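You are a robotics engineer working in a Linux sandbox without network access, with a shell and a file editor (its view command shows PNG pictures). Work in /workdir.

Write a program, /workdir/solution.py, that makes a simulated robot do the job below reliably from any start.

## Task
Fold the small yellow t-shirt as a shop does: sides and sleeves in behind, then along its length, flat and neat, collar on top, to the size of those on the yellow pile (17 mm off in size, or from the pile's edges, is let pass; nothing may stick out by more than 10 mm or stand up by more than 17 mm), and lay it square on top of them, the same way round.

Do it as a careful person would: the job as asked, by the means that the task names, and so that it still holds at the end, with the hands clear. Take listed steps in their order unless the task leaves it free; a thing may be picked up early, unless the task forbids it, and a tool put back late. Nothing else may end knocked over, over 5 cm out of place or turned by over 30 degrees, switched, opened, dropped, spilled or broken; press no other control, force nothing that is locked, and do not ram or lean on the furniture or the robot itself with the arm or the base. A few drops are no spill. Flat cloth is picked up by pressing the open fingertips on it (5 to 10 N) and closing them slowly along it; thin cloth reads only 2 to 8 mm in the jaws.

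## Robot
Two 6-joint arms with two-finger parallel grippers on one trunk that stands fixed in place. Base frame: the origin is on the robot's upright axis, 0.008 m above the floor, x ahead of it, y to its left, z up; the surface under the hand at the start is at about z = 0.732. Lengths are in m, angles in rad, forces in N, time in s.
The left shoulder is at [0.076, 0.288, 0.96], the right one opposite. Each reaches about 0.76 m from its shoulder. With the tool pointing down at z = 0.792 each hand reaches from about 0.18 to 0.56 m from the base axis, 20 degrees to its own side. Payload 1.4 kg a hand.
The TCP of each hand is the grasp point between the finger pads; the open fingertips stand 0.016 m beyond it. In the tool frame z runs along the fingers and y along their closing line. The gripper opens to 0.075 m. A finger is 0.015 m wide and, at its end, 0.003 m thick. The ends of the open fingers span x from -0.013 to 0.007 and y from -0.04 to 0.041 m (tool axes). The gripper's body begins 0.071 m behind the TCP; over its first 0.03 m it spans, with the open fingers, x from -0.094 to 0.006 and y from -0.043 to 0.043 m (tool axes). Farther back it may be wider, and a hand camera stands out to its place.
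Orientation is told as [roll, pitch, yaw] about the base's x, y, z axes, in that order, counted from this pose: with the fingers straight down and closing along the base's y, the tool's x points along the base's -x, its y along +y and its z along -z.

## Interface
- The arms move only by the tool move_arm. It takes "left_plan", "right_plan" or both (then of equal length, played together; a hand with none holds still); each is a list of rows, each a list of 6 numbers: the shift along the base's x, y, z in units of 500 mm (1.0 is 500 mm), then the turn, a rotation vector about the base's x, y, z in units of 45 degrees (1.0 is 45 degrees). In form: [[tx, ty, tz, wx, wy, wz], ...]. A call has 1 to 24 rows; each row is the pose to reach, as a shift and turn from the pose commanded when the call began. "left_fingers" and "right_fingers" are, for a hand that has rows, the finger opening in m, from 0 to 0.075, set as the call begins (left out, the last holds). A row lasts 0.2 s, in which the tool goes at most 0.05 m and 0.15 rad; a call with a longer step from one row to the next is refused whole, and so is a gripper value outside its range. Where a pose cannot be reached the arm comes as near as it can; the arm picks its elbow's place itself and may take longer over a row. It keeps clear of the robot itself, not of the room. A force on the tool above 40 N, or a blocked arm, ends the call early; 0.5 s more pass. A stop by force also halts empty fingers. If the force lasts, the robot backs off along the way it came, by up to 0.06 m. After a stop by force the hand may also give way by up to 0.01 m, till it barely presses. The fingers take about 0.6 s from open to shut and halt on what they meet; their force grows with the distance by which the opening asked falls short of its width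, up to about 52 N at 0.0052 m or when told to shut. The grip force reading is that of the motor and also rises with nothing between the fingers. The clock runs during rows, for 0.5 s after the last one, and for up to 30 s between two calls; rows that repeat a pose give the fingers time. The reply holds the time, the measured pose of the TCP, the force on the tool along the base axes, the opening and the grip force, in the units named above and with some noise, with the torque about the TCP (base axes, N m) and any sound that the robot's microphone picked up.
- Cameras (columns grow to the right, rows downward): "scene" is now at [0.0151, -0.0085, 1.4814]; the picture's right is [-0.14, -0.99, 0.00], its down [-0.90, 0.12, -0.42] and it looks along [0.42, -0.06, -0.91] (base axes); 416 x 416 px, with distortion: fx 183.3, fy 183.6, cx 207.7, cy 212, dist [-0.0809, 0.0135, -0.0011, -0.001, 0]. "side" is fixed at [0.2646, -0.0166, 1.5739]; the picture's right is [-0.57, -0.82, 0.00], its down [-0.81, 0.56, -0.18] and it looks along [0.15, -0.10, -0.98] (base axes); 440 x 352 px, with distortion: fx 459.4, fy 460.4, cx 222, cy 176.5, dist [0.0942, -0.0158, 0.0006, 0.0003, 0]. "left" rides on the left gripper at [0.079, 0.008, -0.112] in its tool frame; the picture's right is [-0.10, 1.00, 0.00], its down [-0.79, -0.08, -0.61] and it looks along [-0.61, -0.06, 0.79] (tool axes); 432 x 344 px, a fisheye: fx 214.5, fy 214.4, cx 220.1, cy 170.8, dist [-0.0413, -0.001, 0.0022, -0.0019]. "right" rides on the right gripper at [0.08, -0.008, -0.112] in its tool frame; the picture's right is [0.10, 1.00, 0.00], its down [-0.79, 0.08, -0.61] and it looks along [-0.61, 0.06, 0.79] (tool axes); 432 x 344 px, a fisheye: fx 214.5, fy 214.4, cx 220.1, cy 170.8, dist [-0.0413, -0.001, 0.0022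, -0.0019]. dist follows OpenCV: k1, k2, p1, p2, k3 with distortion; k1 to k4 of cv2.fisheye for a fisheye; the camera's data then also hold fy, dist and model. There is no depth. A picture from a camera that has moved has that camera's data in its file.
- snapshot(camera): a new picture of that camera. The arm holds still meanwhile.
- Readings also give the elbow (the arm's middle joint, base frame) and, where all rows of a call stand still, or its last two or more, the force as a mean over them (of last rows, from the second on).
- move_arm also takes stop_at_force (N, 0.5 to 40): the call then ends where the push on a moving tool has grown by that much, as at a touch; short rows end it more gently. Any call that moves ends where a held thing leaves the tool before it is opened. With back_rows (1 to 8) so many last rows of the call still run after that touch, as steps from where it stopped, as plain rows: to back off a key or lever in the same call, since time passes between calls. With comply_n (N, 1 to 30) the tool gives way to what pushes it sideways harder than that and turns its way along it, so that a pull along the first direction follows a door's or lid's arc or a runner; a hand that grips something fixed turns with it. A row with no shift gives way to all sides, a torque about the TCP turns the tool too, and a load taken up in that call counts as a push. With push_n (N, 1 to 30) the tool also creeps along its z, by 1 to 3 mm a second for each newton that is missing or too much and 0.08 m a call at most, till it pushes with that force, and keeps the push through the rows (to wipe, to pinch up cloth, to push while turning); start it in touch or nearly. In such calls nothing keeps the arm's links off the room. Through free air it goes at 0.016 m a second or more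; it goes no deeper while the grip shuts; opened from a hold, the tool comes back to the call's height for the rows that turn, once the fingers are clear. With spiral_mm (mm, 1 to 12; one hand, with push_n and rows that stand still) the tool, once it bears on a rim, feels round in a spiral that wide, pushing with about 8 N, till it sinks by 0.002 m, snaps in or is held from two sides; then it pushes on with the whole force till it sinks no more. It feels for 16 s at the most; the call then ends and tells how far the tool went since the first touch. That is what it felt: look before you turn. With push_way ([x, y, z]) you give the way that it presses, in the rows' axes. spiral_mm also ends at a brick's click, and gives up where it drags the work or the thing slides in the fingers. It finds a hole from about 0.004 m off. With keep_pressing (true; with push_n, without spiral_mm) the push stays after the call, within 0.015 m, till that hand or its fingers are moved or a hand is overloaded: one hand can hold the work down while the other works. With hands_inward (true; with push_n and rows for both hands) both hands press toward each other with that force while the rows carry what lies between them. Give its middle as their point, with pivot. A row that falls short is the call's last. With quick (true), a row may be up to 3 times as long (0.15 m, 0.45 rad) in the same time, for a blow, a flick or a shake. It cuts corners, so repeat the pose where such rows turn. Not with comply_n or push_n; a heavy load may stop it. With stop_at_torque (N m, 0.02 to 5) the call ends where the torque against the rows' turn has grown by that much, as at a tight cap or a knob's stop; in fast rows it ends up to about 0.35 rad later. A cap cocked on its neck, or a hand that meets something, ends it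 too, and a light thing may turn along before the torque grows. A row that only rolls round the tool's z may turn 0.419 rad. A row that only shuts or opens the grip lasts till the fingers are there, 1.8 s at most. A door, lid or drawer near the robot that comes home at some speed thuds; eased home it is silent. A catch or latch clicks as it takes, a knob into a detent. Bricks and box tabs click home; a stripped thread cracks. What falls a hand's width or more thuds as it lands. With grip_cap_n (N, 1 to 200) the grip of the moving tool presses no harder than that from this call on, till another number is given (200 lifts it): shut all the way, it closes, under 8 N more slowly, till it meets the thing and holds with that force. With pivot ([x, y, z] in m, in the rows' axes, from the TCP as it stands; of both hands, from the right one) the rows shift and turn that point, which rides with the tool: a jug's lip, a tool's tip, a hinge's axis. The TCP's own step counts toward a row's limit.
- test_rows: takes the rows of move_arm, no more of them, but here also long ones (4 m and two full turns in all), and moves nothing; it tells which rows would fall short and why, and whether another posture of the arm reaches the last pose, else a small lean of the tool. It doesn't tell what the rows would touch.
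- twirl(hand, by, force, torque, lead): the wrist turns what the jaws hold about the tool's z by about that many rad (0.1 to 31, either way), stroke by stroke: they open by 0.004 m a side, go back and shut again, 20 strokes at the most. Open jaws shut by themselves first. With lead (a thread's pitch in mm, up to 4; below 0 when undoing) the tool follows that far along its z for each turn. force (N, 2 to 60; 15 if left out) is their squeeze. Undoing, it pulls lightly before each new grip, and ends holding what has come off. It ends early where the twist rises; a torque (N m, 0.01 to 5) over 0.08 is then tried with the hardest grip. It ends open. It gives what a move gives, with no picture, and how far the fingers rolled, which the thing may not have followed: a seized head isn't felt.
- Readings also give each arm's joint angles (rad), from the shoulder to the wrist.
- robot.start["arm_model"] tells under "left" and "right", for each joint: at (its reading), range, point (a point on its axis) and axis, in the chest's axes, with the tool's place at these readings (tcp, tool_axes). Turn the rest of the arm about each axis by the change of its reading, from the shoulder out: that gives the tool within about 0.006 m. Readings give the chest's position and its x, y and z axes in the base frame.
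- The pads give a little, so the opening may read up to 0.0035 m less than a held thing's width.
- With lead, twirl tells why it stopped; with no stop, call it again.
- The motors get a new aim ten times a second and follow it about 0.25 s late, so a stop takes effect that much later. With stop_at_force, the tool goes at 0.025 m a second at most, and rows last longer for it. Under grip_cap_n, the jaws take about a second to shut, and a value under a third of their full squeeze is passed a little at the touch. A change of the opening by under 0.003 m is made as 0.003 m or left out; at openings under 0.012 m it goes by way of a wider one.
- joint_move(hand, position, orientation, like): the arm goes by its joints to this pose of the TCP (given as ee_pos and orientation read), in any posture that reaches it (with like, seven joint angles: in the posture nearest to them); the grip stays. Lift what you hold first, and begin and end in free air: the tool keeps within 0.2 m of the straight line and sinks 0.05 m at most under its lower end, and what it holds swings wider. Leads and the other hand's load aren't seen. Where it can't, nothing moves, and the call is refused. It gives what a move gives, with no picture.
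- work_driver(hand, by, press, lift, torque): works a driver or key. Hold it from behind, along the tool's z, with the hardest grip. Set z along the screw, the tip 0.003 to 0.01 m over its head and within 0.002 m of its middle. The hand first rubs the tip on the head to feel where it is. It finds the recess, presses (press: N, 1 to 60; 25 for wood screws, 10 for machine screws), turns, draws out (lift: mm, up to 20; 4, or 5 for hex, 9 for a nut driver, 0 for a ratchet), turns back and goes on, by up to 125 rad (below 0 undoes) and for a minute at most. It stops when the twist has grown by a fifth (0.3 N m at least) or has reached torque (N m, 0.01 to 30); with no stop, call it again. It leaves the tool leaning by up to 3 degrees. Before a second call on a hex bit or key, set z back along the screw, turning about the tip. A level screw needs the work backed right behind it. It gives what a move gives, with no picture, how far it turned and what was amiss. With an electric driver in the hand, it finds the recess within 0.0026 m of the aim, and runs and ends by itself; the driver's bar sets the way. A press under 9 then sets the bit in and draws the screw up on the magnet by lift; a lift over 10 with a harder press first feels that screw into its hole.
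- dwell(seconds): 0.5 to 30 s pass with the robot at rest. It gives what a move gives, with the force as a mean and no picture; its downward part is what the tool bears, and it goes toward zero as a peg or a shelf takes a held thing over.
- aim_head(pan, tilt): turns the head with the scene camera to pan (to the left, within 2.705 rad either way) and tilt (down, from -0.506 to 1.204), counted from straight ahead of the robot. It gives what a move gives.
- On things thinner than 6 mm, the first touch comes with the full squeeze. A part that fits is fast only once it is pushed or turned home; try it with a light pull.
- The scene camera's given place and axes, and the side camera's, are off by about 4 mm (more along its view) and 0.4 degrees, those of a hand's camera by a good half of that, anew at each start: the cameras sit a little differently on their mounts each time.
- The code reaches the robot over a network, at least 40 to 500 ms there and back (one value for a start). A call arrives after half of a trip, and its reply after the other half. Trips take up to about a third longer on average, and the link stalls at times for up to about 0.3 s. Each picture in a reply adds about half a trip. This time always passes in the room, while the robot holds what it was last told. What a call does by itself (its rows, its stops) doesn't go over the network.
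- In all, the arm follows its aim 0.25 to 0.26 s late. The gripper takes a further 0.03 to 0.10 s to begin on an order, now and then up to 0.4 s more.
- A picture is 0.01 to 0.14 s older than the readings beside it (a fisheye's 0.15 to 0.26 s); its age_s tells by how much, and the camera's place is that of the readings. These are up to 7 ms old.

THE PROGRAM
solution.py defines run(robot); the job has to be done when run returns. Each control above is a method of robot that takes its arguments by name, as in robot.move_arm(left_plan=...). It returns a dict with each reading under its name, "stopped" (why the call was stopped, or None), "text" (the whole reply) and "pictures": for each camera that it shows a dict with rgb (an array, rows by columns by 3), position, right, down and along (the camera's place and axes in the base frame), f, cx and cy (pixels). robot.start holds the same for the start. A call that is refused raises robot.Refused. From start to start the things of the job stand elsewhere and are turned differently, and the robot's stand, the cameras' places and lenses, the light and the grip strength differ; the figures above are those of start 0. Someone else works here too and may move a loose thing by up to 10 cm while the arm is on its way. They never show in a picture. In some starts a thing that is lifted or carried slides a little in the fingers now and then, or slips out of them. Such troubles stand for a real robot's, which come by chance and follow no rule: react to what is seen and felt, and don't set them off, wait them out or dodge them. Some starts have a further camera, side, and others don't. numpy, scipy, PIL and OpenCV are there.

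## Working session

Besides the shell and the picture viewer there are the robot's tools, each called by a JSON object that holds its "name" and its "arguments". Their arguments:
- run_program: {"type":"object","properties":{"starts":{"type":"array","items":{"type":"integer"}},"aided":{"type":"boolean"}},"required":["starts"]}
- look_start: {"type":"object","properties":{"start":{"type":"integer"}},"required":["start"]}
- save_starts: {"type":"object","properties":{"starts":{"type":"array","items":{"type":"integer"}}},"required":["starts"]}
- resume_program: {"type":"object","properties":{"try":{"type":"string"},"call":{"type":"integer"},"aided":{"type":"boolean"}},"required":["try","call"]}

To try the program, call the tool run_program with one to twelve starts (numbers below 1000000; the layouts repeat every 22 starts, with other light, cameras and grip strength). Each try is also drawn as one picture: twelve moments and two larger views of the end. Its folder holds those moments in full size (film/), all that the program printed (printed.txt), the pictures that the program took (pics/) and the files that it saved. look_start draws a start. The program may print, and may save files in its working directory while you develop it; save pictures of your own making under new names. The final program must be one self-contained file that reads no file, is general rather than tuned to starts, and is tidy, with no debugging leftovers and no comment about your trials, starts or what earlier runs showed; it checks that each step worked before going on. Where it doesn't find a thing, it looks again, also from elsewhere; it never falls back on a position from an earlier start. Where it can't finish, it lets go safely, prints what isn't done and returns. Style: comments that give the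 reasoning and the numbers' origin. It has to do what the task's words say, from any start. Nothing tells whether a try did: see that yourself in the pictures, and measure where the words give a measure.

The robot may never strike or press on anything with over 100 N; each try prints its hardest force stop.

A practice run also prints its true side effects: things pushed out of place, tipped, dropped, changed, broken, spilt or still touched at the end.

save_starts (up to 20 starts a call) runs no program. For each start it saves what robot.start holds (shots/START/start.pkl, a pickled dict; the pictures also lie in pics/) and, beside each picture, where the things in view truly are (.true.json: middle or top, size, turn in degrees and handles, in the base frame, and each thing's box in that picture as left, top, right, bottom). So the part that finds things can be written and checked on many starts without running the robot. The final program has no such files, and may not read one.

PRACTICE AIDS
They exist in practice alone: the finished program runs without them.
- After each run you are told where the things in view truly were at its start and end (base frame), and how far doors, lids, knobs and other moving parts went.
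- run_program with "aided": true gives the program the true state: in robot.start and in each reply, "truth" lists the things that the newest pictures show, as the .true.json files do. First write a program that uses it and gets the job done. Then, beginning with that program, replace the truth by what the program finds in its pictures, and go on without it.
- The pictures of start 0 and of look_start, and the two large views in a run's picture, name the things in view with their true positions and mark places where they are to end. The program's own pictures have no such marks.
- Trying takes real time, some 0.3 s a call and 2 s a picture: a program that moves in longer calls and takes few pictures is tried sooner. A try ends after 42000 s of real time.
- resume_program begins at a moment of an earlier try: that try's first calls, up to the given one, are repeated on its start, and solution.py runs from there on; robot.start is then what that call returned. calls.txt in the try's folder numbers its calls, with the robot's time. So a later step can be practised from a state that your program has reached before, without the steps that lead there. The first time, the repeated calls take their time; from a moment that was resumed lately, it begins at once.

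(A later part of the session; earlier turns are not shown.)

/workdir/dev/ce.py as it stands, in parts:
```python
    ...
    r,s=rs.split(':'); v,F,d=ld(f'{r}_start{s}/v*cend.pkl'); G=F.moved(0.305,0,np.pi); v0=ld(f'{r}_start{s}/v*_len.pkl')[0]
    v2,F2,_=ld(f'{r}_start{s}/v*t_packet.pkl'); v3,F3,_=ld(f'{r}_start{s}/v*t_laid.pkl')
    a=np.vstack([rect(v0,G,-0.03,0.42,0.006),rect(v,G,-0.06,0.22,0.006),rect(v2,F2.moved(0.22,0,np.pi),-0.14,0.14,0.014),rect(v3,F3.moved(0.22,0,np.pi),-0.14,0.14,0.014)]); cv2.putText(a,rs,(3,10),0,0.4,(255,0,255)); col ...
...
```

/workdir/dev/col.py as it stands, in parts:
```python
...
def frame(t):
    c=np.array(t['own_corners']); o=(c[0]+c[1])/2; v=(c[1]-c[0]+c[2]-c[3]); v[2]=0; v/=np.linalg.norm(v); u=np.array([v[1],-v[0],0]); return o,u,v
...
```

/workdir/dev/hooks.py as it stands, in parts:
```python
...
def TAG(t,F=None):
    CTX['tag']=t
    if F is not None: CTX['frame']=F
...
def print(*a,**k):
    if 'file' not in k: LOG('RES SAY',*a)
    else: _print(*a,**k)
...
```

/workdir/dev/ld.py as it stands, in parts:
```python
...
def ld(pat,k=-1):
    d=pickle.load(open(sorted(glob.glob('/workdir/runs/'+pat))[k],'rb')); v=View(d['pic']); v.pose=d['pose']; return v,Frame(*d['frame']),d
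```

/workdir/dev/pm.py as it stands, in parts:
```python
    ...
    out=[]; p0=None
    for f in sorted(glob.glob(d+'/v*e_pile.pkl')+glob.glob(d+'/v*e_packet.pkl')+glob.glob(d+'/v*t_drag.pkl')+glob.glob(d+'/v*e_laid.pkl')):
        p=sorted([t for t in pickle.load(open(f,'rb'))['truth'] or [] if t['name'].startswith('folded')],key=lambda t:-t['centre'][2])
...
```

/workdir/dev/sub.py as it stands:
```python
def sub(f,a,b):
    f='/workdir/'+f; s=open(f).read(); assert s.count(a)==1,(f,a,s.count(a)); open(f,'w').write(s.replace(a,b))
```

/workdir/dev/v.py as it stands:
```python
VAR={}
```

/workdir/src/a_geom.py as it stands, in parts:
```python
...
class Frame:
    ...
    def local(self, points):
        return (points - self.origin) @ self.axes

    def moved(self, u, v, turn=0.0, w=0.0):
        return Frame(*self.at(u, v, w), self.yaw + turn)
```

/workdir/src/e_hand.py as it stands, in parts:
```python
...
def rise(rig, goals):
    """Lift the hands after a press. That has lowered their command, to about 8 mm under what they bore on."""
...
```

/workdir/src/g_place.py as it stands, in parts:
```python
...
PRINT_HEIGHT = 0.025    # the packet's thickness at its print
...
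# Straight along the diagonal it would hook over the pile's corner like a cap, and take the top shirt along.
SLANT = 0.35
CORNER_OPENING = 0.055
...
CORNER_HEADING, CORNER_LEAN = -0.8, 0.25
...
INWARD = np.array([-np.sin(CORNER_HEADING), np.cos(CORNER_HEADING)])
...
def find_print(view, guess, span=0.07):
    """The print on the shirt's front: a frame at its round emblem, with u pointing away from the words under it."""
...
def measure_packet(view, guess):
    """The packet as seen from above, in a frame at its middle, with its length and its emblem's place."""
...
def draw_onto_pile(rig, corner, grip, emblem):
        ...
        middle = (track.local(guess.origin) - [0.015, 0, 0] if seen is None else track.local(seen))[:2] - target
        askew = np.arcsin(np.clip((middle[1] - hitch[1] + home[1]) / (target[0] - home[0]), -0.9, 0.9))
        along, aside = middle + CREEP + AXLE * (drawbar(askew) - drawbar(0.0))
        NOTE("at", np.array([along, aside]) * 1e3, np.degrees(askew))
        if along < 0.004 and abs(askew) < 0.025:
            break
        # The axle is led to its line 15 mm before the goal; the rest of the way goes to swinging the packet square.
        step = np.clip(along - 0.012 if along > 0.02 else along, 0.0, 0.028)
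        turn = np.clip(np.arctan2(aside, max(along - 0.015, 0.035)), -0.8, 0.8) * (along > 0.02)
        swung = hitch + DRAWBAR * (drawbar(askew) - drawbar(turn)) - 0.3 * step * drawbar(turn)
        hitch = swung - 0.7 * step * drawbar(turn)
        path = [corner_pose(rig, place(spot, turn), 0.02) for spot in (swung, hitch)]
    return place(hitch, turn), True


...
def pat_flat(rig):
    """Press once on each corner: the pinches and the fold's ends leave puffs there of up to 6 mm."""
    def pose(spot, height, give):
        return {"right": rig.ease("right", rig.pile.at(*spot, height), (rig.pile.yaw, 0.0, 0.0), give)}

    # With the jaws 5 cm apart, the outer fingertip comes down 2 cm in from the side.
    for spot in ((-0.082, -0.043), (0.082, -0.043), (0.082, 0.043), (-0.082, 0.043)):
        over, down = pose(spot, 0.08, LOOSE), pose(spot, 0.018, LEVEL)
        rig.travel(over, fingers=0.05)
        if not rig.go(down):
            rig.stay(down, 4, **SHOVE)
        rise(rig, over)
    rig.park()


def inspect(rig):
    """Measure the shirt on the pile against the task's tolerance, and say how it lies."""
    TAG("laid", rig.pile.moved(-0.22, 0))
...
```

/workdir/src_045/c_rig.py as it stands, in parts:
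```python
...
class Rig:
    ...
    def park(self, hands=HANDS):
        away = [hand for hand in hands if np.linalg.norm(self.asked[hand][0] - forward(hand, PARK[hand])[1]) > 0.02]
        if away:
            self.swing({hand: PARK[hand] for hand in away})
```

```bash
cd /workdir && cat dev/ld.py dev/bias.py; cat src/b_vision.py; ls runs/047_start4 | head -80 | tr '\n' ' '
```

```text
import sys,pickle,os,glob
from PIL import Image,ImageDraw
for f in sorted(glob.glob('/workdir/src/[a-y]_*.py')): exec(open(f).read())
np.set_printoptions(suppress=True,linewidth=200)
def ld(pat,k=-1):
    d=pickle.load(open(sorted(glob.glob('/workdir/runs/'+pat))[k],'rb')); v=View(d['pic']); v.pose=d['pose']; return v,Frame(*d['frame']),d
exec(open('/workdir/dev/ld.py').read())
NOTE=TAG=lambda *a:None
def top(T):
    p=sorted([t for t in T or [] if t['name'].startswith('folded')],key=lambda t:-t['centre'][2])
    return Frame(p[0]['centre'][0],p[0]['centre'][1],p[0]['foot_top_z'][1],wrap(np.radians(p[0]['yaw']+90))) if len(p)==2 else None
A=[]
for r in sys.argv[1:]:
  for d in sorted(glob.glob(f'/workdir/runs/{r}_start*'),key=lambda s:int(s.split('start')[1])):
    n=d.split('runs/')[1]
    if not glob.glob(d+'/v*t_laid.pkl'): continue
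    v,F,D=ld(n+'/v*t_laid.pkl'); P=F.moved(0.22,0); T=top(ld(n+'/v*t_pile2.pkl')[2]['truth']); v.warmth[:]=1
    pk=measure_packet(v,P); t=[t for t in D['truth'] if 'own_corners' in t][0]; c=pk.frame.local(np.array(t['corners'])); c=np.array([c[np.argmax(c[:,:2]@e)] for e in([-1,1],[-1,-1],[1,-1],[1,1])])
    a=np.r_[T.local(P.origin)*1e3,np.degrees(P.yaw-T.yaw),P.local(pk.frame.origin)[:2]*1e3,np.degrees(pk.frame.yaw-P.yaw),c[:2,0].mean()*1e3+pk.length*500,pk.frame.local(np.array(t['neck']))[0]*1e3-pk.length*500,c[2:,1].mean()*1e3,(c[3,1]-c[2,1]-pk.widths[1])*1e3,P.local(v.pose[0])*1e3]
    fr=[max(np.mean(ld(f.split('runs/')[1])[0].classes(P.at(*outline_points(s*FOLDED)[0].T,h))<0) for f in glob.glob(d+'/v*e_turn.pkl')+glob.glob(d+'/v*e_strip.pkl')) for s,h in((.88,0),(.8,-.01),(.75,-.01))]
    A.append(a); print(n,' '.join('%5.1f'%x for x in a),np.round(fr,2))
print('pile-true uvw yaw | packet-pile uv yaw | true-seen fold neck v width | cam'); print(np.mean(A,0).round(1)); print(np.std(A,0).round(1))


# ---------------------------------------------------------------------------
# Pictures
# ---------------------------------------------------------------------------

# The flat shirt's pattern (u from the hem, v from the middle; measured in a picture
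# from above): hem corner, armpit, the cuff's two ends, shoulder seam, collar.
HALF_PATTERN = [(-0.002, 0.167), (0.259, 0.168), (0.247, 0.204), (0.338, 0.262), (0.352, 0.246),
                (0.393, 0.176), (0.406, 0.149), (0.437, 0.071), (0.451, 0.054), (0.438, 0.031)]
NECK = 0.4345           # u of the neck opening's middle
CLOTH_EDGE = 0.003      # height of the flat shirt's visible edge over the table
# The same for a shirt of the pile, from its middle: fold, side, shoulder, collar.
HALF_FOLDED = [(-0.108, 0.056), (-0.1, 0.083), (-0.061, 0.089), (0.082, 0.0905), (0.09, 0.085),
               (0.096, 0.064), (0.11, 0.049), (0.1, 0.029)]
PILE_EDGE = -0.008      # its rounded sides are widest this far under its top


def mirrored(half, neck):
    return np.array(half + [(neck, 0.0)] + [(u, -v) for u, v in half[::-1]])


PATTERN, FOLDED = mirrored(HALF_PATTERN, NECK), mirrored(HALF_FOLDED, 0.098)
STRIP = mirrored([(0.0, 0.09), (0.43, 0.09)] + HALF_PATTERN[-3:], NECK)     # with both sides folded in


def outline_points(polygon, step=0.008):
    """Points along a clockwise polygon, and its outward normals there."""
    points, normals = [], []
    for a, b in zip(polygon, np.roll(polygon, -1, 0)):
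        count = max(1, int(np.linalg.norm(b - a) / step))
        along = unit(b - a)
        points += [a + (b - a) * (k + 0.5) / count for k in range(count)]
        normals += [(-along[1], along[0])] * count
    return np.array(points), np.array(normals)


class View:
    """A picture, its camera's pose (columns of axes: right, down, along) and its colour classes."""

    def __init__(self, picture):
        self.lens = picture
        self.rgb = np.asarray(picture["rgb"], np.float32)
        self.told = (np.array(picture["position"], float),
                     np.array([picture[k] for k in ("right", "down", "along")], float).T)
        self.pose = self.told
        # Logarithms make the measures blind to brightness; the offset calms dark, grainy pixels.
        red, green, blue = np.moveaxis(np.log(cv2.GaussianBlur(self.rgb, (0, 0), 0.6) + 12), -1, 0)
        self.warmth = red - blue                # cloth and wood; not the grey robot or room
        tint = 2 * green - red - blue           # cloth about 0.63, wood about 0.15
        # The black arms can take on a warm cast, but have under half the table's brightness.
        self.warmth[red < np.median(red[self.warmth > 0.35]) - 0.5] = 0.0
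        warm = tint[self.warmth > 0.35]
        cloth, wood = warm[warm > 0.4], warm[warm <= 0.4]
        level = (np.median(cloth) + np.median(wood)) / 2 if min(len(cloth), len(wood)) > 300 else 0.4
        self.yellow = tint - level              # above 0 on yellow cloth

    def project(self, points, pose=None):
        """Pixel (column, row) of each point; far outside the picture where the lens can't see it."""
        position, axes = pose or self.pose
        x, y, z = np.moveaxis((points - position) @ axes, -1, 0)
        k = self.lens["dist"]
        radius = np.hypot(x, y).clip(1e-9)
        angle = np.arctan2(radius, z)
        if self.lens["model"] == "fisheye":
            t = angle**2
            scale = angle * (1 + t * (k[0] + t * (k[1] + t * (k[2] + t * k[3])))) / radius
            col, row, seen = x * scale, y * scale, angle < 1.35
        else:
            a, b = x / z.clip(0.02), y / z.clip(0.02)
            t = a * a + b * b
            scale = 1 + t * (k[0] + t * (k[1] + t * k[4]))
            col = a * scale + 2 * k[2] * a * b + k[3] * (t + 2 * a * a)
            row = b * scale + k[2] * (t + 2 * b * b) + 2 * k[3] * a * b
            seen = angle < 1.08
        pixels = np.stack([self.lens["f"] * col + self.lens["cx"], self.lens["fy"] * row + self.lens["cy"]], -1)
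        return np.where(seen[..., None], pixels, -1e3)

    @staticmethod
    def sample(image, pixels, outside=np.nan):
        return map_coordinates(image, [pixels[..., 1], pixels[..., 0]], order=1, cval=outside)

    def classes(self, points):
        """+1 where a point shows yellow cloth, -1 where it shows the table, 0 where it is hidden."""
        pixels = self.project(points)
        yellow, warm = self.sample(self.yellow, pixels, -1.0), self.sample(self.warmth, pixels, 0.0)
        return np.where(yellow > 0, 1.0, np.where(warm > 0.35, -1.0, 0.0))

    def edges(self, points, normals, reach):
        """Look across a predicted outline, reach pixels each way, for where cloth gives way to table.

        Returns the points that have such an edge, the edge's pixels and its normals in the picture.
        """
        pixels = self.project(points)
        along = self.project(points + 0.001 * np.cross(UP, normals)) - pixels
        across = unit(along[:, ::-1] * [-1, 1])
        across *= np.sign(np.sum((self.project(points + 0.001 * normals) - pixels) * across, 1))[:, None]
        steps = np.arange(-reach, reach + 0.1, 0.5)
        line = self.sample(self.yellow, pixels[:, None] + steps[:, None] * across[:, None])
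        cost = np.where((line[:, :-1] > 0) & (line[:, 1:] <= 0), abs(steps[:-1]), np.inf)
        found = pixels + (steps[cost.argmin(1)] + 0.25)[:, None] * across
        good = np.isfinite(cost.min(1)) & (self.sample(self.warmth, found + 3 * across, 0.0) > 0.35)
        good &= (self.sample(self.yellow, found + 3 * across) < 0) & (self.sample(self.yellow, found - 3 * across) > 0)
        points, found, across = points[good], found[good], across[good]
        # Blur mixes colours linearly, so the share of cloth colour summed across the edge
        # places it to a fraction of a pixel however sharp the camera is.
        steps = np.linspace(-2.5, 2.5, 11)
        line = self.sample(self.rgb @ np.float32([-1, 2, -1]), found[:, None] + steps[:, None] * across[:, None], 0.0)
        share = ((line - line[:, -1:]) / (line[:, :1] - line[:, -1:]).clip(1.0)).clip(-0.2, 1.2)
        return points, found + (0.5 * share.sum(1) - 2.75)[:, None] * across, across

    def trace(self, frame, a, b, height, reach=0.035):
        """The cloth's edge (u, v) within reach of the line from a to b, with the table to that line's left."""
        share = np.linspace(0, 1, 2 + int(np.linalg.norm(np.subtract(b, a)) / 0.005))[:, None]
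        points = frame.at(*(a + share * np.subtract(b, a)).T, height)
        normal = unit(np.cross(UP, points[-1] - points[0]))
        pixels = np.median(np.linalg.norm(self.project(points + reach * normal) - self.project(points), axis=1))
        points, found, across = self.edges(points, np.tile(normal, (len(points), 1)), np.clip(round(pixels), 3, 60))
        for _ in range(2):
            pixels = self.project(points)
            per_metre = np.sum((self.project(points + 0.001 * normal) - pixels) * across, 1) / 0.001
            points = points + (np.sum((found - pixels) * across, 1) / per_metre)[:, None] * normal
        return frame.local(points)[:, :2]


def on_table(frame, polygon, height):
    """A polygon's outline points and normals, laid out in a frame."""
    points, normals = outline_points(polygon)
    return frame.at(*points.T, height), frame.at(*normals.T) - frame.origin


def fit_outline(view, polygon, frame, height, reaches=(8, 4, 3), height_known=True):
    """Shift and turn a frame until the polygon lies on the cloth's edges. Also the share that does."""
    total = len(outline_points(polygon)[0])
    for reach in reaches:
        points, found, across = view.edges(*on_table(frame, polygon, height), reach)
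        if len(points) < 0.2 * total:
            return frame, 0.0
        local = frame.local(points)

        def misfit(x):
            return np.sum((view.project(frame.moved(*x).at(*local.T)) - found) * across, 1)

        x, rest = best_fit(misfit, np.zeros(3 if height_known else 4), outlier=reach / 4)
        frame = frame.moved(*x)
    return frame, np.sum(abs(rest) < reach / 3) / total


def search(view, polygon, guess, height, span=0.15, turn=0.6, cell=0.006):
    """Try a polygon at every place within span of a guess, and every turn within turn; returns the best frame."""
    middle = np.array([(polygon[:, 0].min() + polygon[:, 0].max()) / 2, 0.0])
    half = 5 + int(np.linalg.norm(polygon - middle, axis=1).max() / cell)
    grid = cell * np.arange(-half - int(span / cell), half + int(span / cell) + 1)
    around = Frame(*guess.at(*middle), 0.0)
    seen = view.classes(around.at(grid[:, None], grid, height)).astype(np.float32)
    best = (-np.inf,)
    for yaw in guess.yaw + 0.06 * np.arange(-int(turn / 0.06), int(turn / 0.06) + 1):
        corners = (polygon - middle) @ rot_z(yaw)[:2, :2].T / cell + half
        inside = cv2.fillPoly(np.zeros((2 * half + 1,) * 2, np.float32), [np.int32(corners[:, ::-1].round())], 1.0)
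        # Cloth inside the polygon and table in a rim round it both count for it.
        score = cv2.matchTemplate(seen, 2 * inside - cv2.dilate(inside, np.ones((9, 9))), cv2.TM_CCORR)
        i, j = np.unravel_index(score.argmax(), score.shape)
        best = max(best, (score[i, j], grid[i + half], grid[j + half], wrap(yaw)))
    return around.moved(*best[1:]).moved(-middle[0], 0.0)


def fit_line(along, across):
    """Slope and offset of a straight edge, little swayed by a bulge or a rounded corner."""
    return best_fit(lambda x: np.polyval(x, along) - across, [0.0, np.median(across)], outlier=0.003)[0]


class Piece:
    """The shirt with its sides folded in, as traced in one picture.

    frame lies on its middle line. sides (by hand), near and far hold the (u, v) of its edges in that frame.
    """

    def __init__(self, view, frame, near, far, height):
        for _ in range(2):
            ends = [(near + 0.015, 0.09), (far - 0.035, 0.09)]
            self.sides = {"left": view.trace(frame, *ends, height),
                          "right": view.trace(frame, *np.multiply(ends, [1, -1])[::-1], height)}
            if min(map(len, self.sides.values())) < 8:
                raise Trouble("the shirt's folded sides can't be made out")
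            left, right = (fit_line(*self.sides[hand].T) for hand in HANDS)
            slope, offset = (left + right) / 2
            self.frame, frame = frame, frame.moved(0.0, offset, np.arctan(slope))
        self.view, self.widths = view, np.polyval(left - right, [ends[0][0], ends[1][0]])
        self.near = view.trace(self.frame, (near, -0.07), (near, 0.07), height)
        self.far = view.trace(self.frame, (far - 0.012, 0.08), (far - 0.012, -0.08), height)


def disturbed(before, after, table):
    """Whether cloth has come or gone between two pictures, over more than a blurred edge's width."""
    grid = Frame(0, 0, table, 0).at(np.arange(0.15, 0.85, 0.003)[:, None], np.arange(-0.8, 0.6, 0.003), 0.01)
    same = before.classes(grid) * after.classes(grid)
    changed = np.uint8(same < 0) & cv2.erode(np.uint8(same != 0), np.ones((9, 9)))    # not at an arm's outline
    return cv2.morphologyEx(changed, cv2.MORPH_OPEN, np.ones((4, 4))).sum() > 120


# ---------------------------------------------------------------------------
# Calibration
# ---------------------------------------------------------------------------

class Calibration:
    """Turns readings into true poses.

    The hands lie up to 2 cm and 6 degrees from where they are read, too much for pinching an edge.
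    The flat shirt is a target of known shape that all cameras see, so one fit over a dozen pictures
    ties the head camera, both arms and the table together.
    """

    # Expected size of each error (m, rad). The camera mounts' are from the robot's description.
    HEAD_SPREAD = [0.004, 0.004, 0.006] + [0.007] * 3
    ARM_SPREAD = ([0.0025] * 3 + [0.005] * 3                    # the hand camera's mount
                  + [0.02, 0.005, 0.005, 0.01, 0.02]            # the arm's mount: shift and tilt
                  + [0.01, 0.03, 0.02, 0.07, 0.04, 0.05]        # the joints' zeros
                  + [0.02])                                     # the wrist's sag under the hand

    def __init__(self):
        self.table = 0.738      # "about 0.732", give or take a centimetre: only a first guess
        self.errors = {"scene": np.zeros(6), "left": np.zeros(18), "right": np.zeros(18)}
        self.fingertips = []

    def true_pose(self, hand, tcp, axes, errors=None):
        """Where the TCP and tool axes are when they read so."""
        e = self.errors[hand] if errors is None else errors
        q = inverse(hand, tcp, axes)[0]
        _, model_tcp, model_axes = forward(hand, q)
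        sag = e[17] * np.sin(q[4]) * np.cos(q[1] + q[2] + q[3])
        _, true_tcp, true_axes = forward(hand, q + e[11:17] + [0, 0, 0, 0, sag, 0])
        tilt = rot([e[9], e[10], 0.0])
        true_tcp = shoulder(hand) + e[6:9] + tilt @ (true_tcp - shoulder(hand))
        return tcp + true_tcp - model_tcp, tilt @ true_axes @ model_axes.T @ axes

    def command(self, hand, tip, axes):
        """The TCP pose to command so that the fingertips truly come to this pose."""
        goal = tip - axes @ TIP
        tcp, ask = goal, axes
        for _ in range(3):
            true_tcp, true_axes = self.true_pose(hand, tcp, ask)
            tcp, ask = tcp + goal - true_tcp, ask @ true_axes.T @ axes
        return tcp, rot(rot_vector(ask))

    def camera_pose(self, camera, view, reading, errors=None):
        e = self.errors[camera] if errors is None else errors
        position, axes = view.told
        if camera in HANDS:
            true_tcp, true_axes = self.true_pose(camera, *reading, e)
            turn = true_axes @ reading[1].T
            position, axes = true_tcp + turn @ (position - reading[0]), turn @ axes
        return position + axes @ e[:3], axes @ rot(e[3:6])

    def note_fingertips(self, hand, view, reading):
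        """Find the open fingers' dark ends in their camera's picture: they tell how it sits on the hand."""
        # The points of the two ends that stand highest in the picture, in tool axes.
        ends = reading[0] + np.array([[0.008, -0.0385, 0.0127], [0.008, 0.0385, 0.0127]]) @ reading[1].T
        found = []
        for col, row in view.project(ends, view.told).astype(int) - 16:
            patch = cv2.resize(view.rgb[row:row + 33, col:col + 33, 0], None, fx=4, fy=4, interpolation=cv2.INTER_CUBIC)
            dark = patch < (np.median(patch) + np.percentile(patch, 3)) / 2
            _, labels, stats, _ = cv2.connectedComponentsWithStats(np.uint8(dark))
            rows, cols = np.nonzero(labels == 1 + stats[1:, cv2.CC_STAT_AREA].argmax())
            if rows.min() == 0 or dark.mean() > 0.35:       # something else that is dark lies behind it
                return
            found.append([col + cols[rows < rows.min() + 6].mean() / 4 - 0.375, row + rows.min() / 4 - 0.5])
        self.fingertips.append((hand, view, ends, np.array(found)))

    @staticmethod
    def match(view, shirt):
        """Move one camera freely until the pattern lies on the shirt; returns the edges found, or None."""
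        points, normals = on_table(shirt, PATTERN, CLOTH_EDGE)
        position, axes = view.pose
        rim = np.stack([points - 0.012 * normals, points + 0.012 * normals])
        best = (-np.inf,)
        for a in np.arange(-0.2, 0.21, 0.025):
            for b in np.arange(-0.2, 0.21, 0.025):
                view.pose = position, axes @ rot([a, b, 0.0])
                inner, outer = view.classes(rim)
                best = max(best, (inner.sum() - outer.sum() - 50 * np.hypot(a, b), a, b))

        def pose(x):
            return position + x[:3], axes @ rot(x[3:])

        x = np.array([0, 0, 0, best[1], best[2], 0.0])
        for reach in (16, 12, 8, 5, 3):
            view.pose = pose(x)
            seen, found, across = view.edges(points, normals, reach)
            if len(seen) < 50:
                return None

            def misfit(x):
                return np.append(np.sum((view.project(seen, pose(x)) - found) * across, 1), x[:3] / 0.02)

            x, rest = best_fit(misfit, x, outlier=reach / 4)
        close = abs(rest[:-3]) < 1.5
        return (shirt.local(seen[close]), found[close], across[close]) if close.mean() > 0.75 else None

    def solve(self, shots, shirt):
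        """Fit all errors and the shirt's place to shots of (camera, view, reading, edges)."""
        parts = {"scene": slice(4, 10), "left": slice(10, 28), "right": slice(28, 46)}
        spread = np.array(self.HEAD_SPREAD + 2 * self.ARM_SPREAD)

        def misfit(x):
            frame, rows = Frame(*x[:4]), []
            for camera, view, reading, (local, found, across) in shots:
                pose = self.camera_pose(camera, view, reading, x[parts[camera]])
                # The head is stiff; a hand's pictures also carry the play in its joints.
                weight = 2.0 if camera == "scene" else 0.4
                rows.append(weight * np.sum((view.project(frame.at(*local.T), pose) - found) * across, 1))
            for hand, view, ends, found in self.fingertips:
                e, (position, axes) = x[parts[hand]], view.told
                rows.append((view.project(ends, (position + axes @ e[:3], axes @ rot(e[3:6]))) - found).ravel())
            return np.concatenate(rows + [x[4:] / spread])

        start = np.concatenate([shirt.origin, [shirt.yaw]] + [self.errors[c] for c in parts])
        x, rest = best_fit(misfit, start, rounds=3)
        self.errors = {camera: x[part] for camera, part in parts.items()}
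        self.table = x[2]
        return Frame(*x[:4]), np.sqrt(np.mean(rest**2))
calls.txt film film.png log.txt pics printed.txt solution.py v01_scene_pile.pkl v02_right_pile.pkl v03_scene_side.pkl v04_scene_side.pkl v05_scene_side.pkl v06_scene_side.pkl v07_scene_side.pkl v08_scene_side2.pkl v09_scene_side2.pkl v10_scene_side2.pkl v11_scene_side2.pkl v12_scene_side2.pkl v13_scene_strip.pkl v14_scene_len.pkl v15_scene_len.pkl v16_scene_cend.pkl v17_scene_turn.pkl v18_scene_turn.pkl v19_scene_turn.pkl v20_scene_pile2.pkl v21_right_pile2.pkl v22_right_packet.pkl v23_scene_packet.pkl v24_scene_packet.pkl v25_right_drag.pkl v26_scene_drag.pkl v27_right_drag.pkl v28_scene_drag.pkl v29_right_drag.pkl v30_scene_drag.pkl v31_right_drag.pkl v32_scene_drag.pkl v33_right_drag.pkl v34_scene_drag.pkl v35_right_drag.pkl v36_scene_drag.pkl v37_right_laid.pkl v38_scene_laid.pkl 
```

```bash
cd /workdir && cat src/d_cal.py; cat > dev/yaw.py <<'EOF'
"""does the print's own direction tell the final yaw?"""
exec(open('/workdir/dev/ld.py').read())
import re
NOTE=TAG=lambda *a:None
A=[]
for r in sys.argv[1:]:
  for d in sorted(glob.glob(f'/workdir/runs/{r}_start*'),key=lambda s:int(s.split('start')[1])):
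    n=d.split('runs/')[1]
    if not glob.glob(d+'/v*t_laid.pkl') or n in('047_start12','047_start5','044_start14'): continue
    v,F,D=ld(n+'/v*t_laid.pkl'); P=F.moved(0.22,0)
    pk=measure_packet(v,P); e2=find_print(v,P.moved(0,0,w=PRINT_HEIGHT))
    t=[t for t in D['truth'] if 'own_corners' in t][0]; c=P.local(np.array(t['corners'])); c=np.array([c[np.argmax(c[:,:2]@e)] for e in([-1,1],[-1,-1],[1,-1],[1,1])])
    ty=np.degrees((c[2,1]+c[3,1]-c[0,1]-c[1,1])/(c[2,0]+c[3,0]-c[0,0]-c[1,0]))
    v0,F0,D0=ld(n+'/v*t_packet.pkl'); p0=measure_packet(v0,F0.moved(.22,0)); e0=find_print(v0,p0.frame.moved(0,0,w=PRINT_HEIGHT))
    v1,_,D1=ld(n+'/v*t_drag.pkl'); e1=find_print(v1,P.moved(*p0.emblem,w=PRINT_HEIGHT))
    tip=P.local(D1['tips']['right'][0])*1e3
    grip = (-0.97 * np.array([p0.length, p0.widths[0]]) / 2 + INWARD * (CORNER_OPENING / 2 * np.cos(CORNER_LEAN) - 0.006))
    a=np.r_[ty,np.degrees([pk.frame.yaw-P.yaw,e0.yaw-p0.frame.yaw,e1.yaw-P.yaw,e2.yaw-P.yaw]),p0.emblem*1e3,pk.emblem*1e3,P.local(pk.frame.origin)[:2]*1e3,tip[:2]-grip*1e3,p0.length*1e3,pk.length*1e3,p0.widths*1e3,pk.widths*1e3]
    A.append(a); print(n.replace('_start','/').ljust(7),' '.join('%5.1f'%x for x in a))
print('true seen | print0 print_drag print_laid | em0 em1 | mid | tip-grip | len0 len1 w0 w1'); A=np.array(A); print(A.mean(0).round(1)); print(A.std(0).round(1)); print(np.corrcoef(A.T)[:2].round(2)); np.save('/tmp/A.npy',A)
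EOF
python3 dev/yaw.py 044 046 047
```

```text
# ---------------------------------------------------------------------------
# Finding the shirt and the pile
# ---------------------------------------------------------------------------

# Where the head looks for things, in this order: ahead, then to both sides.
GLANCES = [(0.45, 0.0), (0.4, -0.3), (0.4, 0.3), (0.2, -0.5), (0.2, 0.5)]
# Swing from the shirt's bearing, reach, height, pitch, lean and roll: spread over the poses of the work.
CALIBRATION_POSES = [(0.2, 0.40, 0.20, 0.15, 0.0, 0.0), (0.4, 0.52, 0.11, 0.45, 0.1, 0.6),
                     (0.3, 0.33, 0.11, 0.1, -0.3, 1.1), (0.0, 0.42, 0.10, 0.1, 0.2, 0.2),
                     (0.0, 0.58, 0.12, 0.55, 0.1, -0.4), (-0.45, 0.47, 0.11, 0.1, 0.1, -1.1),
                     (-0.3, 0.30, 0.11, 0.45, 0.2, -1.0), (0.1, 0.26, 0.15, 0.4, -0.1, 0.0)]
# How far a hand's yaw, pitch and lean may be off where the arm can't take the pose asked.
FREE = np.array([0.5, 0.8, 1.3])        # in the air
LOOSE = np.array([0.6, 0.6, 0.5])       # with cloth in the jaws
LEVEL = np.array([0.4, 0.6, 0.01])      # at a pinch, where both fingertips must touch
EXACT = np.array([0.02, 0.75, 0.02])    # sliding cloth, which turns with the hand
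STEADY = np.array([0.15, 0.06, 0.08])   # aiming the hand's camera


def first_plan(planner, options):
    """The plan for the first option that the arms can carry out."""
    trouble = Trouble("there is no room to work in")
    for option in options:
        try:
            return planner(option)
        except Trouble as why:
            trouble = why
    raise trouble


def find_flat_shirt(rig):
    for glance in GLANCES:
        rig.face(glance)
        view = rig.look()
        guess = search(view, PATTERN, Frame(0.2, 0.0, rig.cal.table, 0.0), CLOTH_EDGE, 0.7, np.pi, 0.008)
        shirt, share = fit_outline(view, PATTERN, guess, CLOTH_EDGE)
        if share > 0.5:
            return shirt, view
    raise Trouble("no flat yellow shirt was found")


def calibrate(rig):
    """Find the flat shirt and use it to calibrate the cameras and arms. Returns its frame."""
    def shoot(camera):
        view = rig.look(camera)
        reading = rig.reading(camera) if camera in HANDS else None
        edges = cal.match(view, shirt)
        if edges is not None:
            shots.append((camera, view, reading, edges))
            if reading:
                cal.note_fingertips(camera, view, reading)
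        return view

    for _ in range(3):
        cal = rig.cal = Calibration()
        shirt = find_flat_shirt(rig)[0]
        middle, shots = shirt.at(0.23, 0.0), []
        for aside in (-0.45, 0.25, -0.1):
            rig.face(middle + [0.0, aside, 0.0])
            before = shoot("scene")
        for hand in HANDS:
            side = SIDE[hand]
            for k, (swing, reach, height, pitch, lean, roll) in enumerate(CALIBRATION_POSES):
                arm = Frame(*shoulder(hand)[:2], cal.table, bearing(hand, middle) + side * swing)
                axes = aim(arm.yaw, pitch, side * lean) @ rot_z(side * roll)
                # A pose too close to the beam is taken farther out, or not at all.
                tips = [tip for tip in arm.at(reach + np.array([0.0, 0.04, 0.08]), 0.0, height)
                        if rig.room(hand, tip, axes).min() > -0.05]
                if tips:
                    rig.travel({hand: (tips[0], axes)})
                    shoot(hand)
                if k == 0:      # the first pose is high; the low ones need the arm's worst error known
                    shirt = cal.solve(shots, shirt)[0]
            rig.park([hand])
        shirt, misfit = cal.solve(shots, shirt)
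        cameras, before.pose = [shot[0] for shot in shots], cal.camera_pose("scene", before, None)
        if misfit < 1.0 and min(map(cameras.count, HANDS)) >= 4 and not disturbed(before, rig.look(), cal.table):
            return shirt
    raise Trouble("the cameras and arms could not be calibrated")


def look_from_above(rig, thing):
    """A hand camera's picture from straight over a folded shirt, which shows its outline and not its sides."""
    def plan(option):
        back, hand, heading = option
        # So placed, the camera has the shirt's width just between the fingers and the picture's rim.
        # That stays so if, for want of reach, the hand is swung back about the shirt's near end.
        end = Frame(*thing.origin, wrap(2 * thing.yaw) / 2).moved(-0.115, 0.0)
        tip = end.at(*rot_y(-back) @ [0.155, 0.02 * heading, 0.215])
        return {hand: rig.ease(hand, tip, (end.yaw + heading * np.pi / 2, -0.03, -(0.4 + back) * heading), STEADY)}

    goal = first_plan(plan, [(back, hand, heading * SIDE[hand]) for back in np.arange(0.0, 0.9, 0.15)
                             for hand in by_nearness(thing.origin) for heading in (1, -1)])
    rig.travel(goal, fingers=OPEN)
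    view = rig.look(*goal)
    view.warmth[:] = 1.0        # nothing hides the cloth from here: all that isn't yellow lies beyond its edge
    rig.park()
    return view


def fit_pile(view, guess):
    """The top shirt's frame and the share of its outline seen. Its size in the picture tells its height."""
    places = [search(view, FOLDED, guess.moved(0, 0, k * np.pi / 2), PILE_EDGE, 0.12, 0.8, 0.004) for k in range(4)]
    fits = [fit_outline(view, FOLDED, place, PILE_EDGE, (16, 8, 4), height_known=False) for place in places]
    return max(fits, key=lambda fit: fit[1])


def find_pile(rig):
    """Find the pile with the head, near where it was if that is known, and measure it from above."""
    facing, tries = rig.facing, [(rig.pile.origin, 0.12)] if rig.pile else []
    for spot, span in tries + [(glance, 0.4) for glance in GLANCES[1:]]:
        rig.face(spot)
        # From the head the pile's top and sides are one patch, which is centred at about half its height.
        guess = search(rig.look(), FOLDED, Frame(*spot[:2], rig.cal.table, 0.0), 0.02, span, np.pi / 2, 0.008)
        guess = guess.moved(0, 0, w=0.04)
        try:
            pile, share = fit_pile(look_from_above(rig, guess), guess)
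        except Trouble:
            continue
        NOTE("pile", share * 100, (rig.pile.local(pile.origin) if rig.pile else pile.origin) * 1e3, np.degrees(pile.yaw))
        if share > 0.78 and 0.015 < pile.origin[2] - rig.cal.table < 0.1:
            rig.pile = pile
            rig.face(facing)
            return
    raise Trouble("the yellow pile was not found")


def look_for(rig, spot, locate):
    """locate(view, span) on a picture from the head; failing that, with the head turned and over a wider span."""
    def attempt(aside):
        if aside is not None:
            rig.face(spot + [0.0, aside, 0.0])
        view = rig.look()
        # Between the pile's rim and its print, no table should show.
        if np.mean(view.classes(rig.pile.at(*outline_points(0.8 * FOLDED)[0].T, PILE_EDGE)) < 0) > 0.2:
            print("The pile has been moved; looking for it again.")
            find_pile(rig)
            view = rig.look()
        return locate(view, 0.15 if aside is None else 0.22)

    return first_plan(attempt, (None, 0.0, 0.25, -0.25))
044/0     1.2   2.2  -0.9  21.3   0.2  -6.8   3.3 -10.6  -1.3   4.5   3.6  12.9  10.0 217.3 211.3 169.5 196.3 170.4 187.6
044/1    -2.6   0.6   1.2  15.4  -3.3  -5.1   2.9 -12.9  -2.6  -1.8   5.1   9.0  13.9 215.8 207.9 169.0 187.5 170.2 185.1
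044/3    -1.8  -0.4  -5.2  39.2  -3.9  -9.3   1.9 -17.0  -0.3   4.2   1.7  11.6  17.2 217.4 211.8 176.7 187.3 175.4 189.8
044/4     0.1   0.4  -5.0   5.4  -2.9  -3.6  -1.7  -6.0  -2.6   0.7   1.8   4.7  11.4 223.1 216.3 186.4 192.4 186.9 191.6
044/6    -2.1  -1.6   1.4  27.3  -0.5 -11.1   2.5 -15.5  -1.1  -6.5  -2.8   5.4  13.2 222.1 215.5 176.5 199.4 169.0 195.2
044/7    -0.2   2.8  -8.6  29.0  -1.7  -6.4   1.6  -6.9  -3.2   0.8   1.5  10.0   9.2 217.5 216.8 168.8 193.4 177.3 190.3
044/8     0.0  -0.0  -3.7  29.6  -3.5  -5.6   1.5 -11.2  -2.1   3.1  -1.0  12.6  11.9 217.7 212.4 172.6 184.3 172.0 190.1Traceback (most recent call last):
  File "/workdir/dev/yaw.py", line 11, in <module>
    pk=measure_packet(v,P); e2=find_print(v,P.moved(0,0,w=PRINT_HEIGHT))
  File "<string>", line 69, in measure_packet
Trouble: the folded shirt's ends can't be made out
```

```bash
cd /workdir && sed -i "s/pk=measure_packet(v,P);/v.warmth[:]=1; pk=measure_packet(v,P);/; s/p0=measure_packet(v0/v0.warmth[:]=1; p0=measure_packet(v0/" dev/yaw.py && python3 dev/yaw.py 044 046 047 && RUN=047 W=200 RAW=1 python3 dev/dr.py 0 4 5 15
```

```text
044/0     1.2   2.2  -0.9  21.3   0.2  -6.8   3.3 -10.6  -1.3   4.5   3.6  12.9  10.0 217.3 211.3 169.5 196.3 170.4 187.6
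044/1    -2.6   0.6   1.2  15.4  -3.3  -5.1   2.9 -12.9  -2.6  -1.8   5.1   9.0  13.9 215.8 207.9 169.0 187.5 170.2 185.1
044/3    -1.8  -0.4  -5.2  39.2  -3.9  -9.3   1.9 -17.0  -0.3   4.2   1.7  11.6  17.2 217.4 211.8 176.7 187.3 175.4 189.8
044/4     0.1   0.4  -5.0   5.4  -2.9  -3.6  -1.7  -6.0  -2.6   0.7   1.8   4.7  11.4 223.1 216.3 186.4 192.4 186.9 191.6
044/6    -2.1  -1.6   1.4  27.3  -0.5 -11.1   2.5 -15.5  -1.1  -6.5  -2.8   5.4  13.2 222.1 215.5 176.5 199.4 169.0 195.2
044/7    -0.2   2.8  -8.6  29.0  -1.7  -6.4   1.6  -6.9  -3.2   0.8   1.5  10.0   9.2 217.5 216.8 168.8 193.4 177.3 190.3
044/8     0.0  -0.0  -3.7  29.6  -3.5  -5.6   1.5 -11.2  -2.1   3.1  -1.0  12.6  11.9 217.7 212.4 172.6 184.3 172.0 190.1
044/10    1.6   3.5  -3.1  50.2  -4.0  -9.2  -1.9 -12.7  -6.2  -0.7   1.4  14.2  11.4 217.7 211.2 174.8 193.9 172.8 187.8
044/12    0.7   0.7  -5.1   5.4  -2.2  -7.8   1.8  -9.5  -3.1   1.6   0.7  12.5   8.7 218.5 213.6 186.7 184.7 188.5 194.3
044/13   -5.8  -3.8  -3.5  21.8  -6.6 -12.7  -1.7 -12.8   0.5  -1.0  -3.2  13.5   9.8 220.9 214.2 178.0 197.4 182.4 190.6
044/19    1.6   1.1  -3.3  37.9  -1.4  -7.9   1.5 -12.3  -1.1   2.1   3.5  13.3  13.2 214.8 211.3 171.4 190.6 171.6 189.7
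046/1     0.1  -1.6  -1.5  62.9  -4.7  -5.7   0.9  -9.4  -8.0   3.5  -6.2  12.8  -2.7 217.7 214.3 171.2 188.6 177.9 189.5
046/2    -3.0  -2.3  -4.8  57.3  -4.9 -10.1   1.6 -10.6  -0.3   1.7  -4.0  19.7  11.6 221.7 216.5 169.5 183.2 173.4 188.0
046/4     2.0   2.4  -4.4   2.9  -2.7  -5.8  -1.9  -8.5  -5.9   0.6  -1.8  11.9   4.2 221.7 215.4 185.7 193.0 190.2 201.4
046/7    -2.1   0.3  -5.3  15.8  -3.9 -13.9   2.1 -17.7   1.0   1.7  -4.3   9.9   8.2 214.9 210.7 172.4 184.9 176.3 187.2
046/9    -2.7  -1.4  -4.2   9.4  -3.2 -11.9   0.8 -13.9  -0.5   1.1  -6.0  13.3   6.2 215.6 210.4 183.1 193.7 182.7 200.4
046/11   -1.1  -0.2  -4.6  29.2  -2.0  -6.5   0.4 -10.8  -1.2   3.1  -6.2  14.1   7.2 213.1 211.9 175.2 191.9 178.0 196.5
046/16   -0.2   1.4  -5.7   0.4  -4.0  -8.6   2.2 -11.2   0.5   5.2  -0.3  14.2   6.7 217.7 211.3 178.3 188.9 177.4 192.9
046/17   -1.7  -0.3  -6.7  37.7  -5.1  -4.9  -5.5  -9.8  -9.7   3.8   0.3  14.6   7.9 219.6 215.2 178.2 183.8 178.5 185.7
046/20   -0.5   1.6  -4.0  33.7  -5.0  -6.6  -2.2 -10.9  -4.9   1.8  -3.2  13.8   8.7 219.1 213.1 172.5 190.7 177.6 185.3
046/21    1.1   1.8  -2.4  41.0  -1.7  -6.6   2.7 -10.3  -0.2   3.0  -1.0  11.0   9.6 214.1 214.8 171.0 189.9 172.6 193.8
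047/0    -3.6  -3.0  -4.7  42.2  -7.1  -9.6  -1.8 -12.6  -4.6   2.2  -6.4  11.6   4.9 217.2 212.2 172.6 189.6 176.3 193.3
047/1    -0.6  -0.5   1.2   3.1  -3.6  -1.7   4.7  -6.3  -3.3   5.8  -3.2  15.8   1.4 217.4 214.7 169.6 193.5 171.8 192.0
047/3    -1.5   0.0  -3.1  21.9  -3.5  -1.4   1.6  -4.1  -2.1  -1.0  -0.2   8.8   9.2 222.5 219.5 168.0 185.5 169.1 183.2
047/4     4.7   4.0  -6.5   9.5   0.5  -4.5  -0.4  -6.1  -2.5   5.7  -5.8  15.2   1.9 226.0 221.8 188.0 190.5 186.8 194.2
047/6    -0.7  -0.8   6.1   3.2  -1.3 -14.3   6.5 -19.0   0.7  -4.8   1.8   3.2  13.1 219.4 211.8 176.3 206.0 170.0 191.9
047/10   -1.2  -0.2  -6.9  39.6  -4.8  -6.7  -0.7  -9.4  -5.2   3.2  -4.6  14.0   6.3 219.3 216.0 171.3 193.9 179.6 191.6
047/13    1.4   4.3  -4.2   4.6   0.7  -9.6   1.3 -11.9  -3.8   1.7   1.0  13.1   0.6 217.3 214.6 185.7 198.9 185.7 191.2
047/14   -0.0   1.1  -7.1  44.2  -1.7  -7.2  -0.5  -8.9  -1.4  -4.5  -0.4   7.3  14.6 223.8 218.6 172.4 191.0 167.8 190.8
047/15    2.5   0.2  -6.2 -10.4  -2.6  -1.7  -0.8  -1.4  -5.2   6.0  -9.7  20.9  -5.2 232.8 223.6 192.4 204.1 188.7 195.0
047/18    0.6   2.6  -3.1  24.3  -1.8  -4.2  -0.4  -5.4  -5.0   1.8  -0.3  13.5   8.9 229.6 221.9 179.3 185.8 178.6 189.2
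true seen | print0 print_drag print_laid | em0 em1 | mid | tip-grip | len0 len1 w0 w1
[ -0.4   0.5  -3.7  24.3  -3.   -7.3   0.7 -10.5  -2.7   1.6  -1.6  12.2   8.2 219.5 214.5 176.2 191.4 177.3 191.1]
[ 2.   1.9  3.  18.   1.9  3.3  2.3  3.8  2.6  3.   3.5  3.7  5.   4.3  3.6  6.6  5.6  6.4  4.1]
[[ 1.    0.8  -0.13 -0.24  0.65  0.45  0.    0.44 -0.27  0.34  0.08  0.17 -0.34  0.29  0.39  0.41  0.15  0.29  0.2 ]
 [ 0.8   1.   -0.21 -0.23  0.64  0.3  -0.03  0.28 -0.19  0.17  0.38  0.03 -0.09  0.09  0.2   0.23  0.03  0.18 -0.03]]
```

View /tmp/a.png

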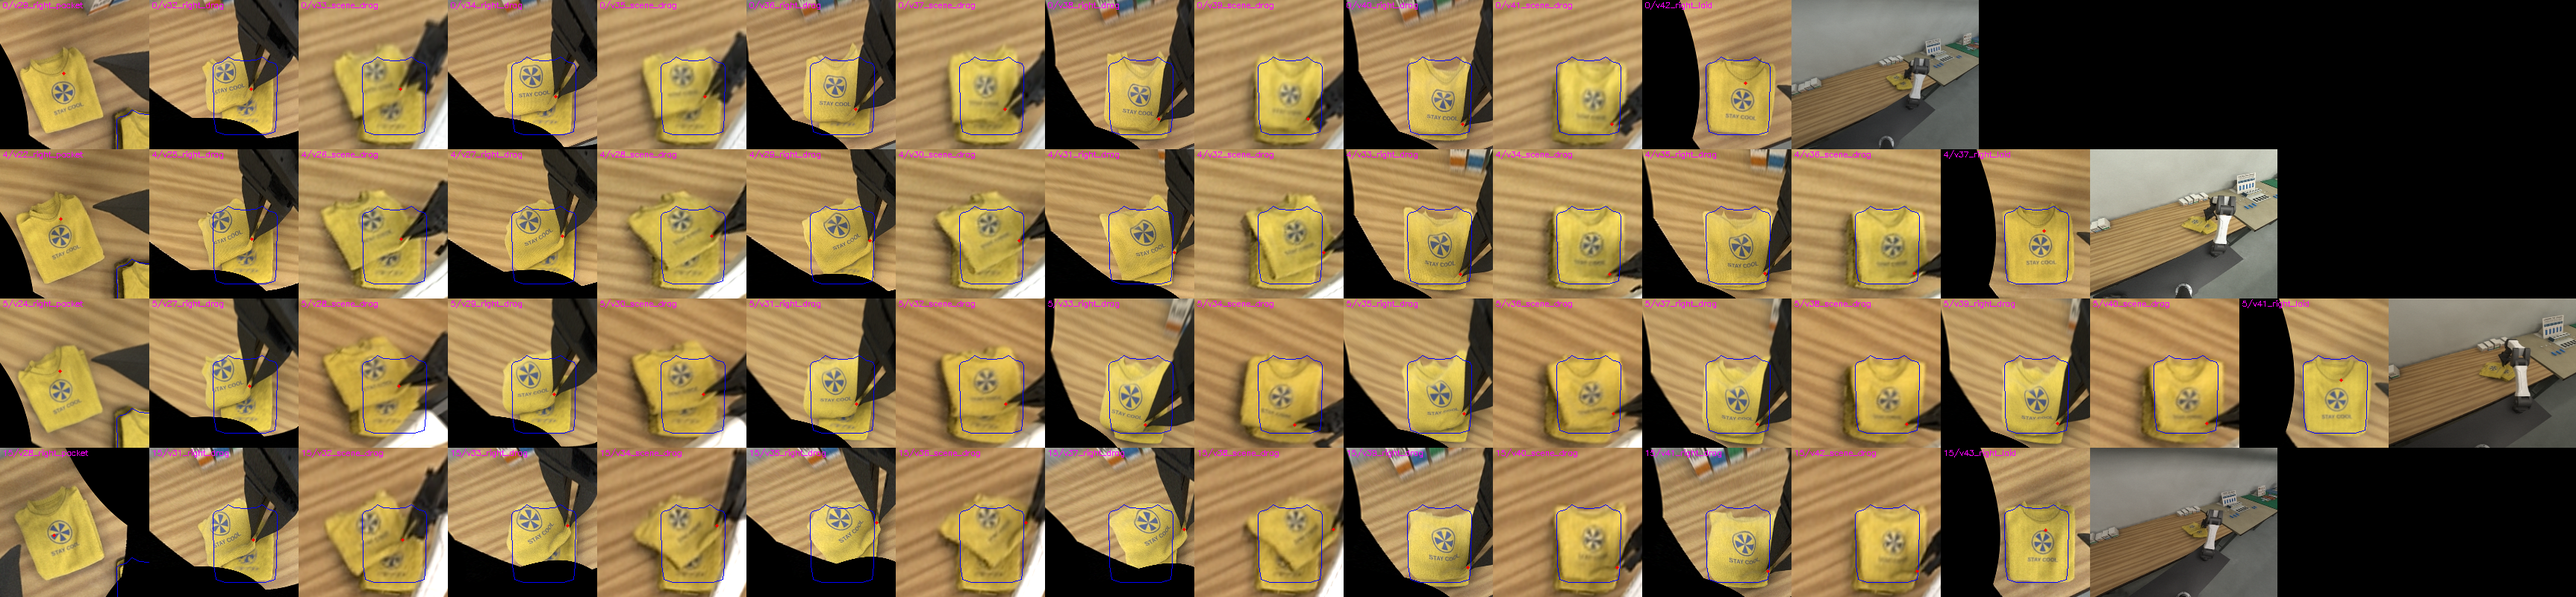

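```bash
cd /workdir && cp -r src src_047 && python3 - <<'EOF'
exec(open('dev/sub.py').read())
g='src/g_place.py'
print(open('dev/sub.py').read())
EOF
```

```text
def sub(f,a,b):
    f='/workdir/'+f; s=open(f).read(); assert s.count(a)==1,(f,a,s.count(a)); open(f,'w').write(s.replace(a,b))
```

```bash
cd /workdir && python3 - <<'EOF'
exec(open('dev/sub.py').read())
g='src/g_place.py'
sub(g,"SLANT = 0.35","SLANT = 0.44")
sub(g,"max(along - 0.015, 0.035))","max(along - 0.015, 0.042))")
sub(g,'''    """Press once on each corner: the pinches''','''    """Press once near each corner: the pinches''')
sub(g,'''    # With the jaws 5 cm apart, the outer fingertip comes down 2 cm in from the side.
    for spot in ((-0.082, -0.043), (0.082, -0.043), (0.082, 0.043), (-0.082, 0.043)):
''','''    # With the jaws 5 cm apart, the fingertips stay 25 mm from the edges, which could curl up and catch on them.
    NOTE("top", TOP(rig))
    for spot in ((-0.08, -0.04), (0.067, -0.04), (0.067, 0.04), (-0.08, 0.04)):
''')
sub(g,'''        rise(rig, over)
    rig.park()


def inspect''','''        rise(rig, over)
        NOTE("top", TOP(rig))
    rig.park()


def inspect''')
EOF
cat >> dev/hooks.py <<'EOF'
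def TOP(rig): return ([(t['top_z']-rig.pile.origin[2])*1e3 for t in rig.robot.snapshot(camera='right').get('truth') or [] if 'own_corners' in t]+[''])[0]
EOF
dev/mk.sh dev/v.py
```

```text
(no output)
```

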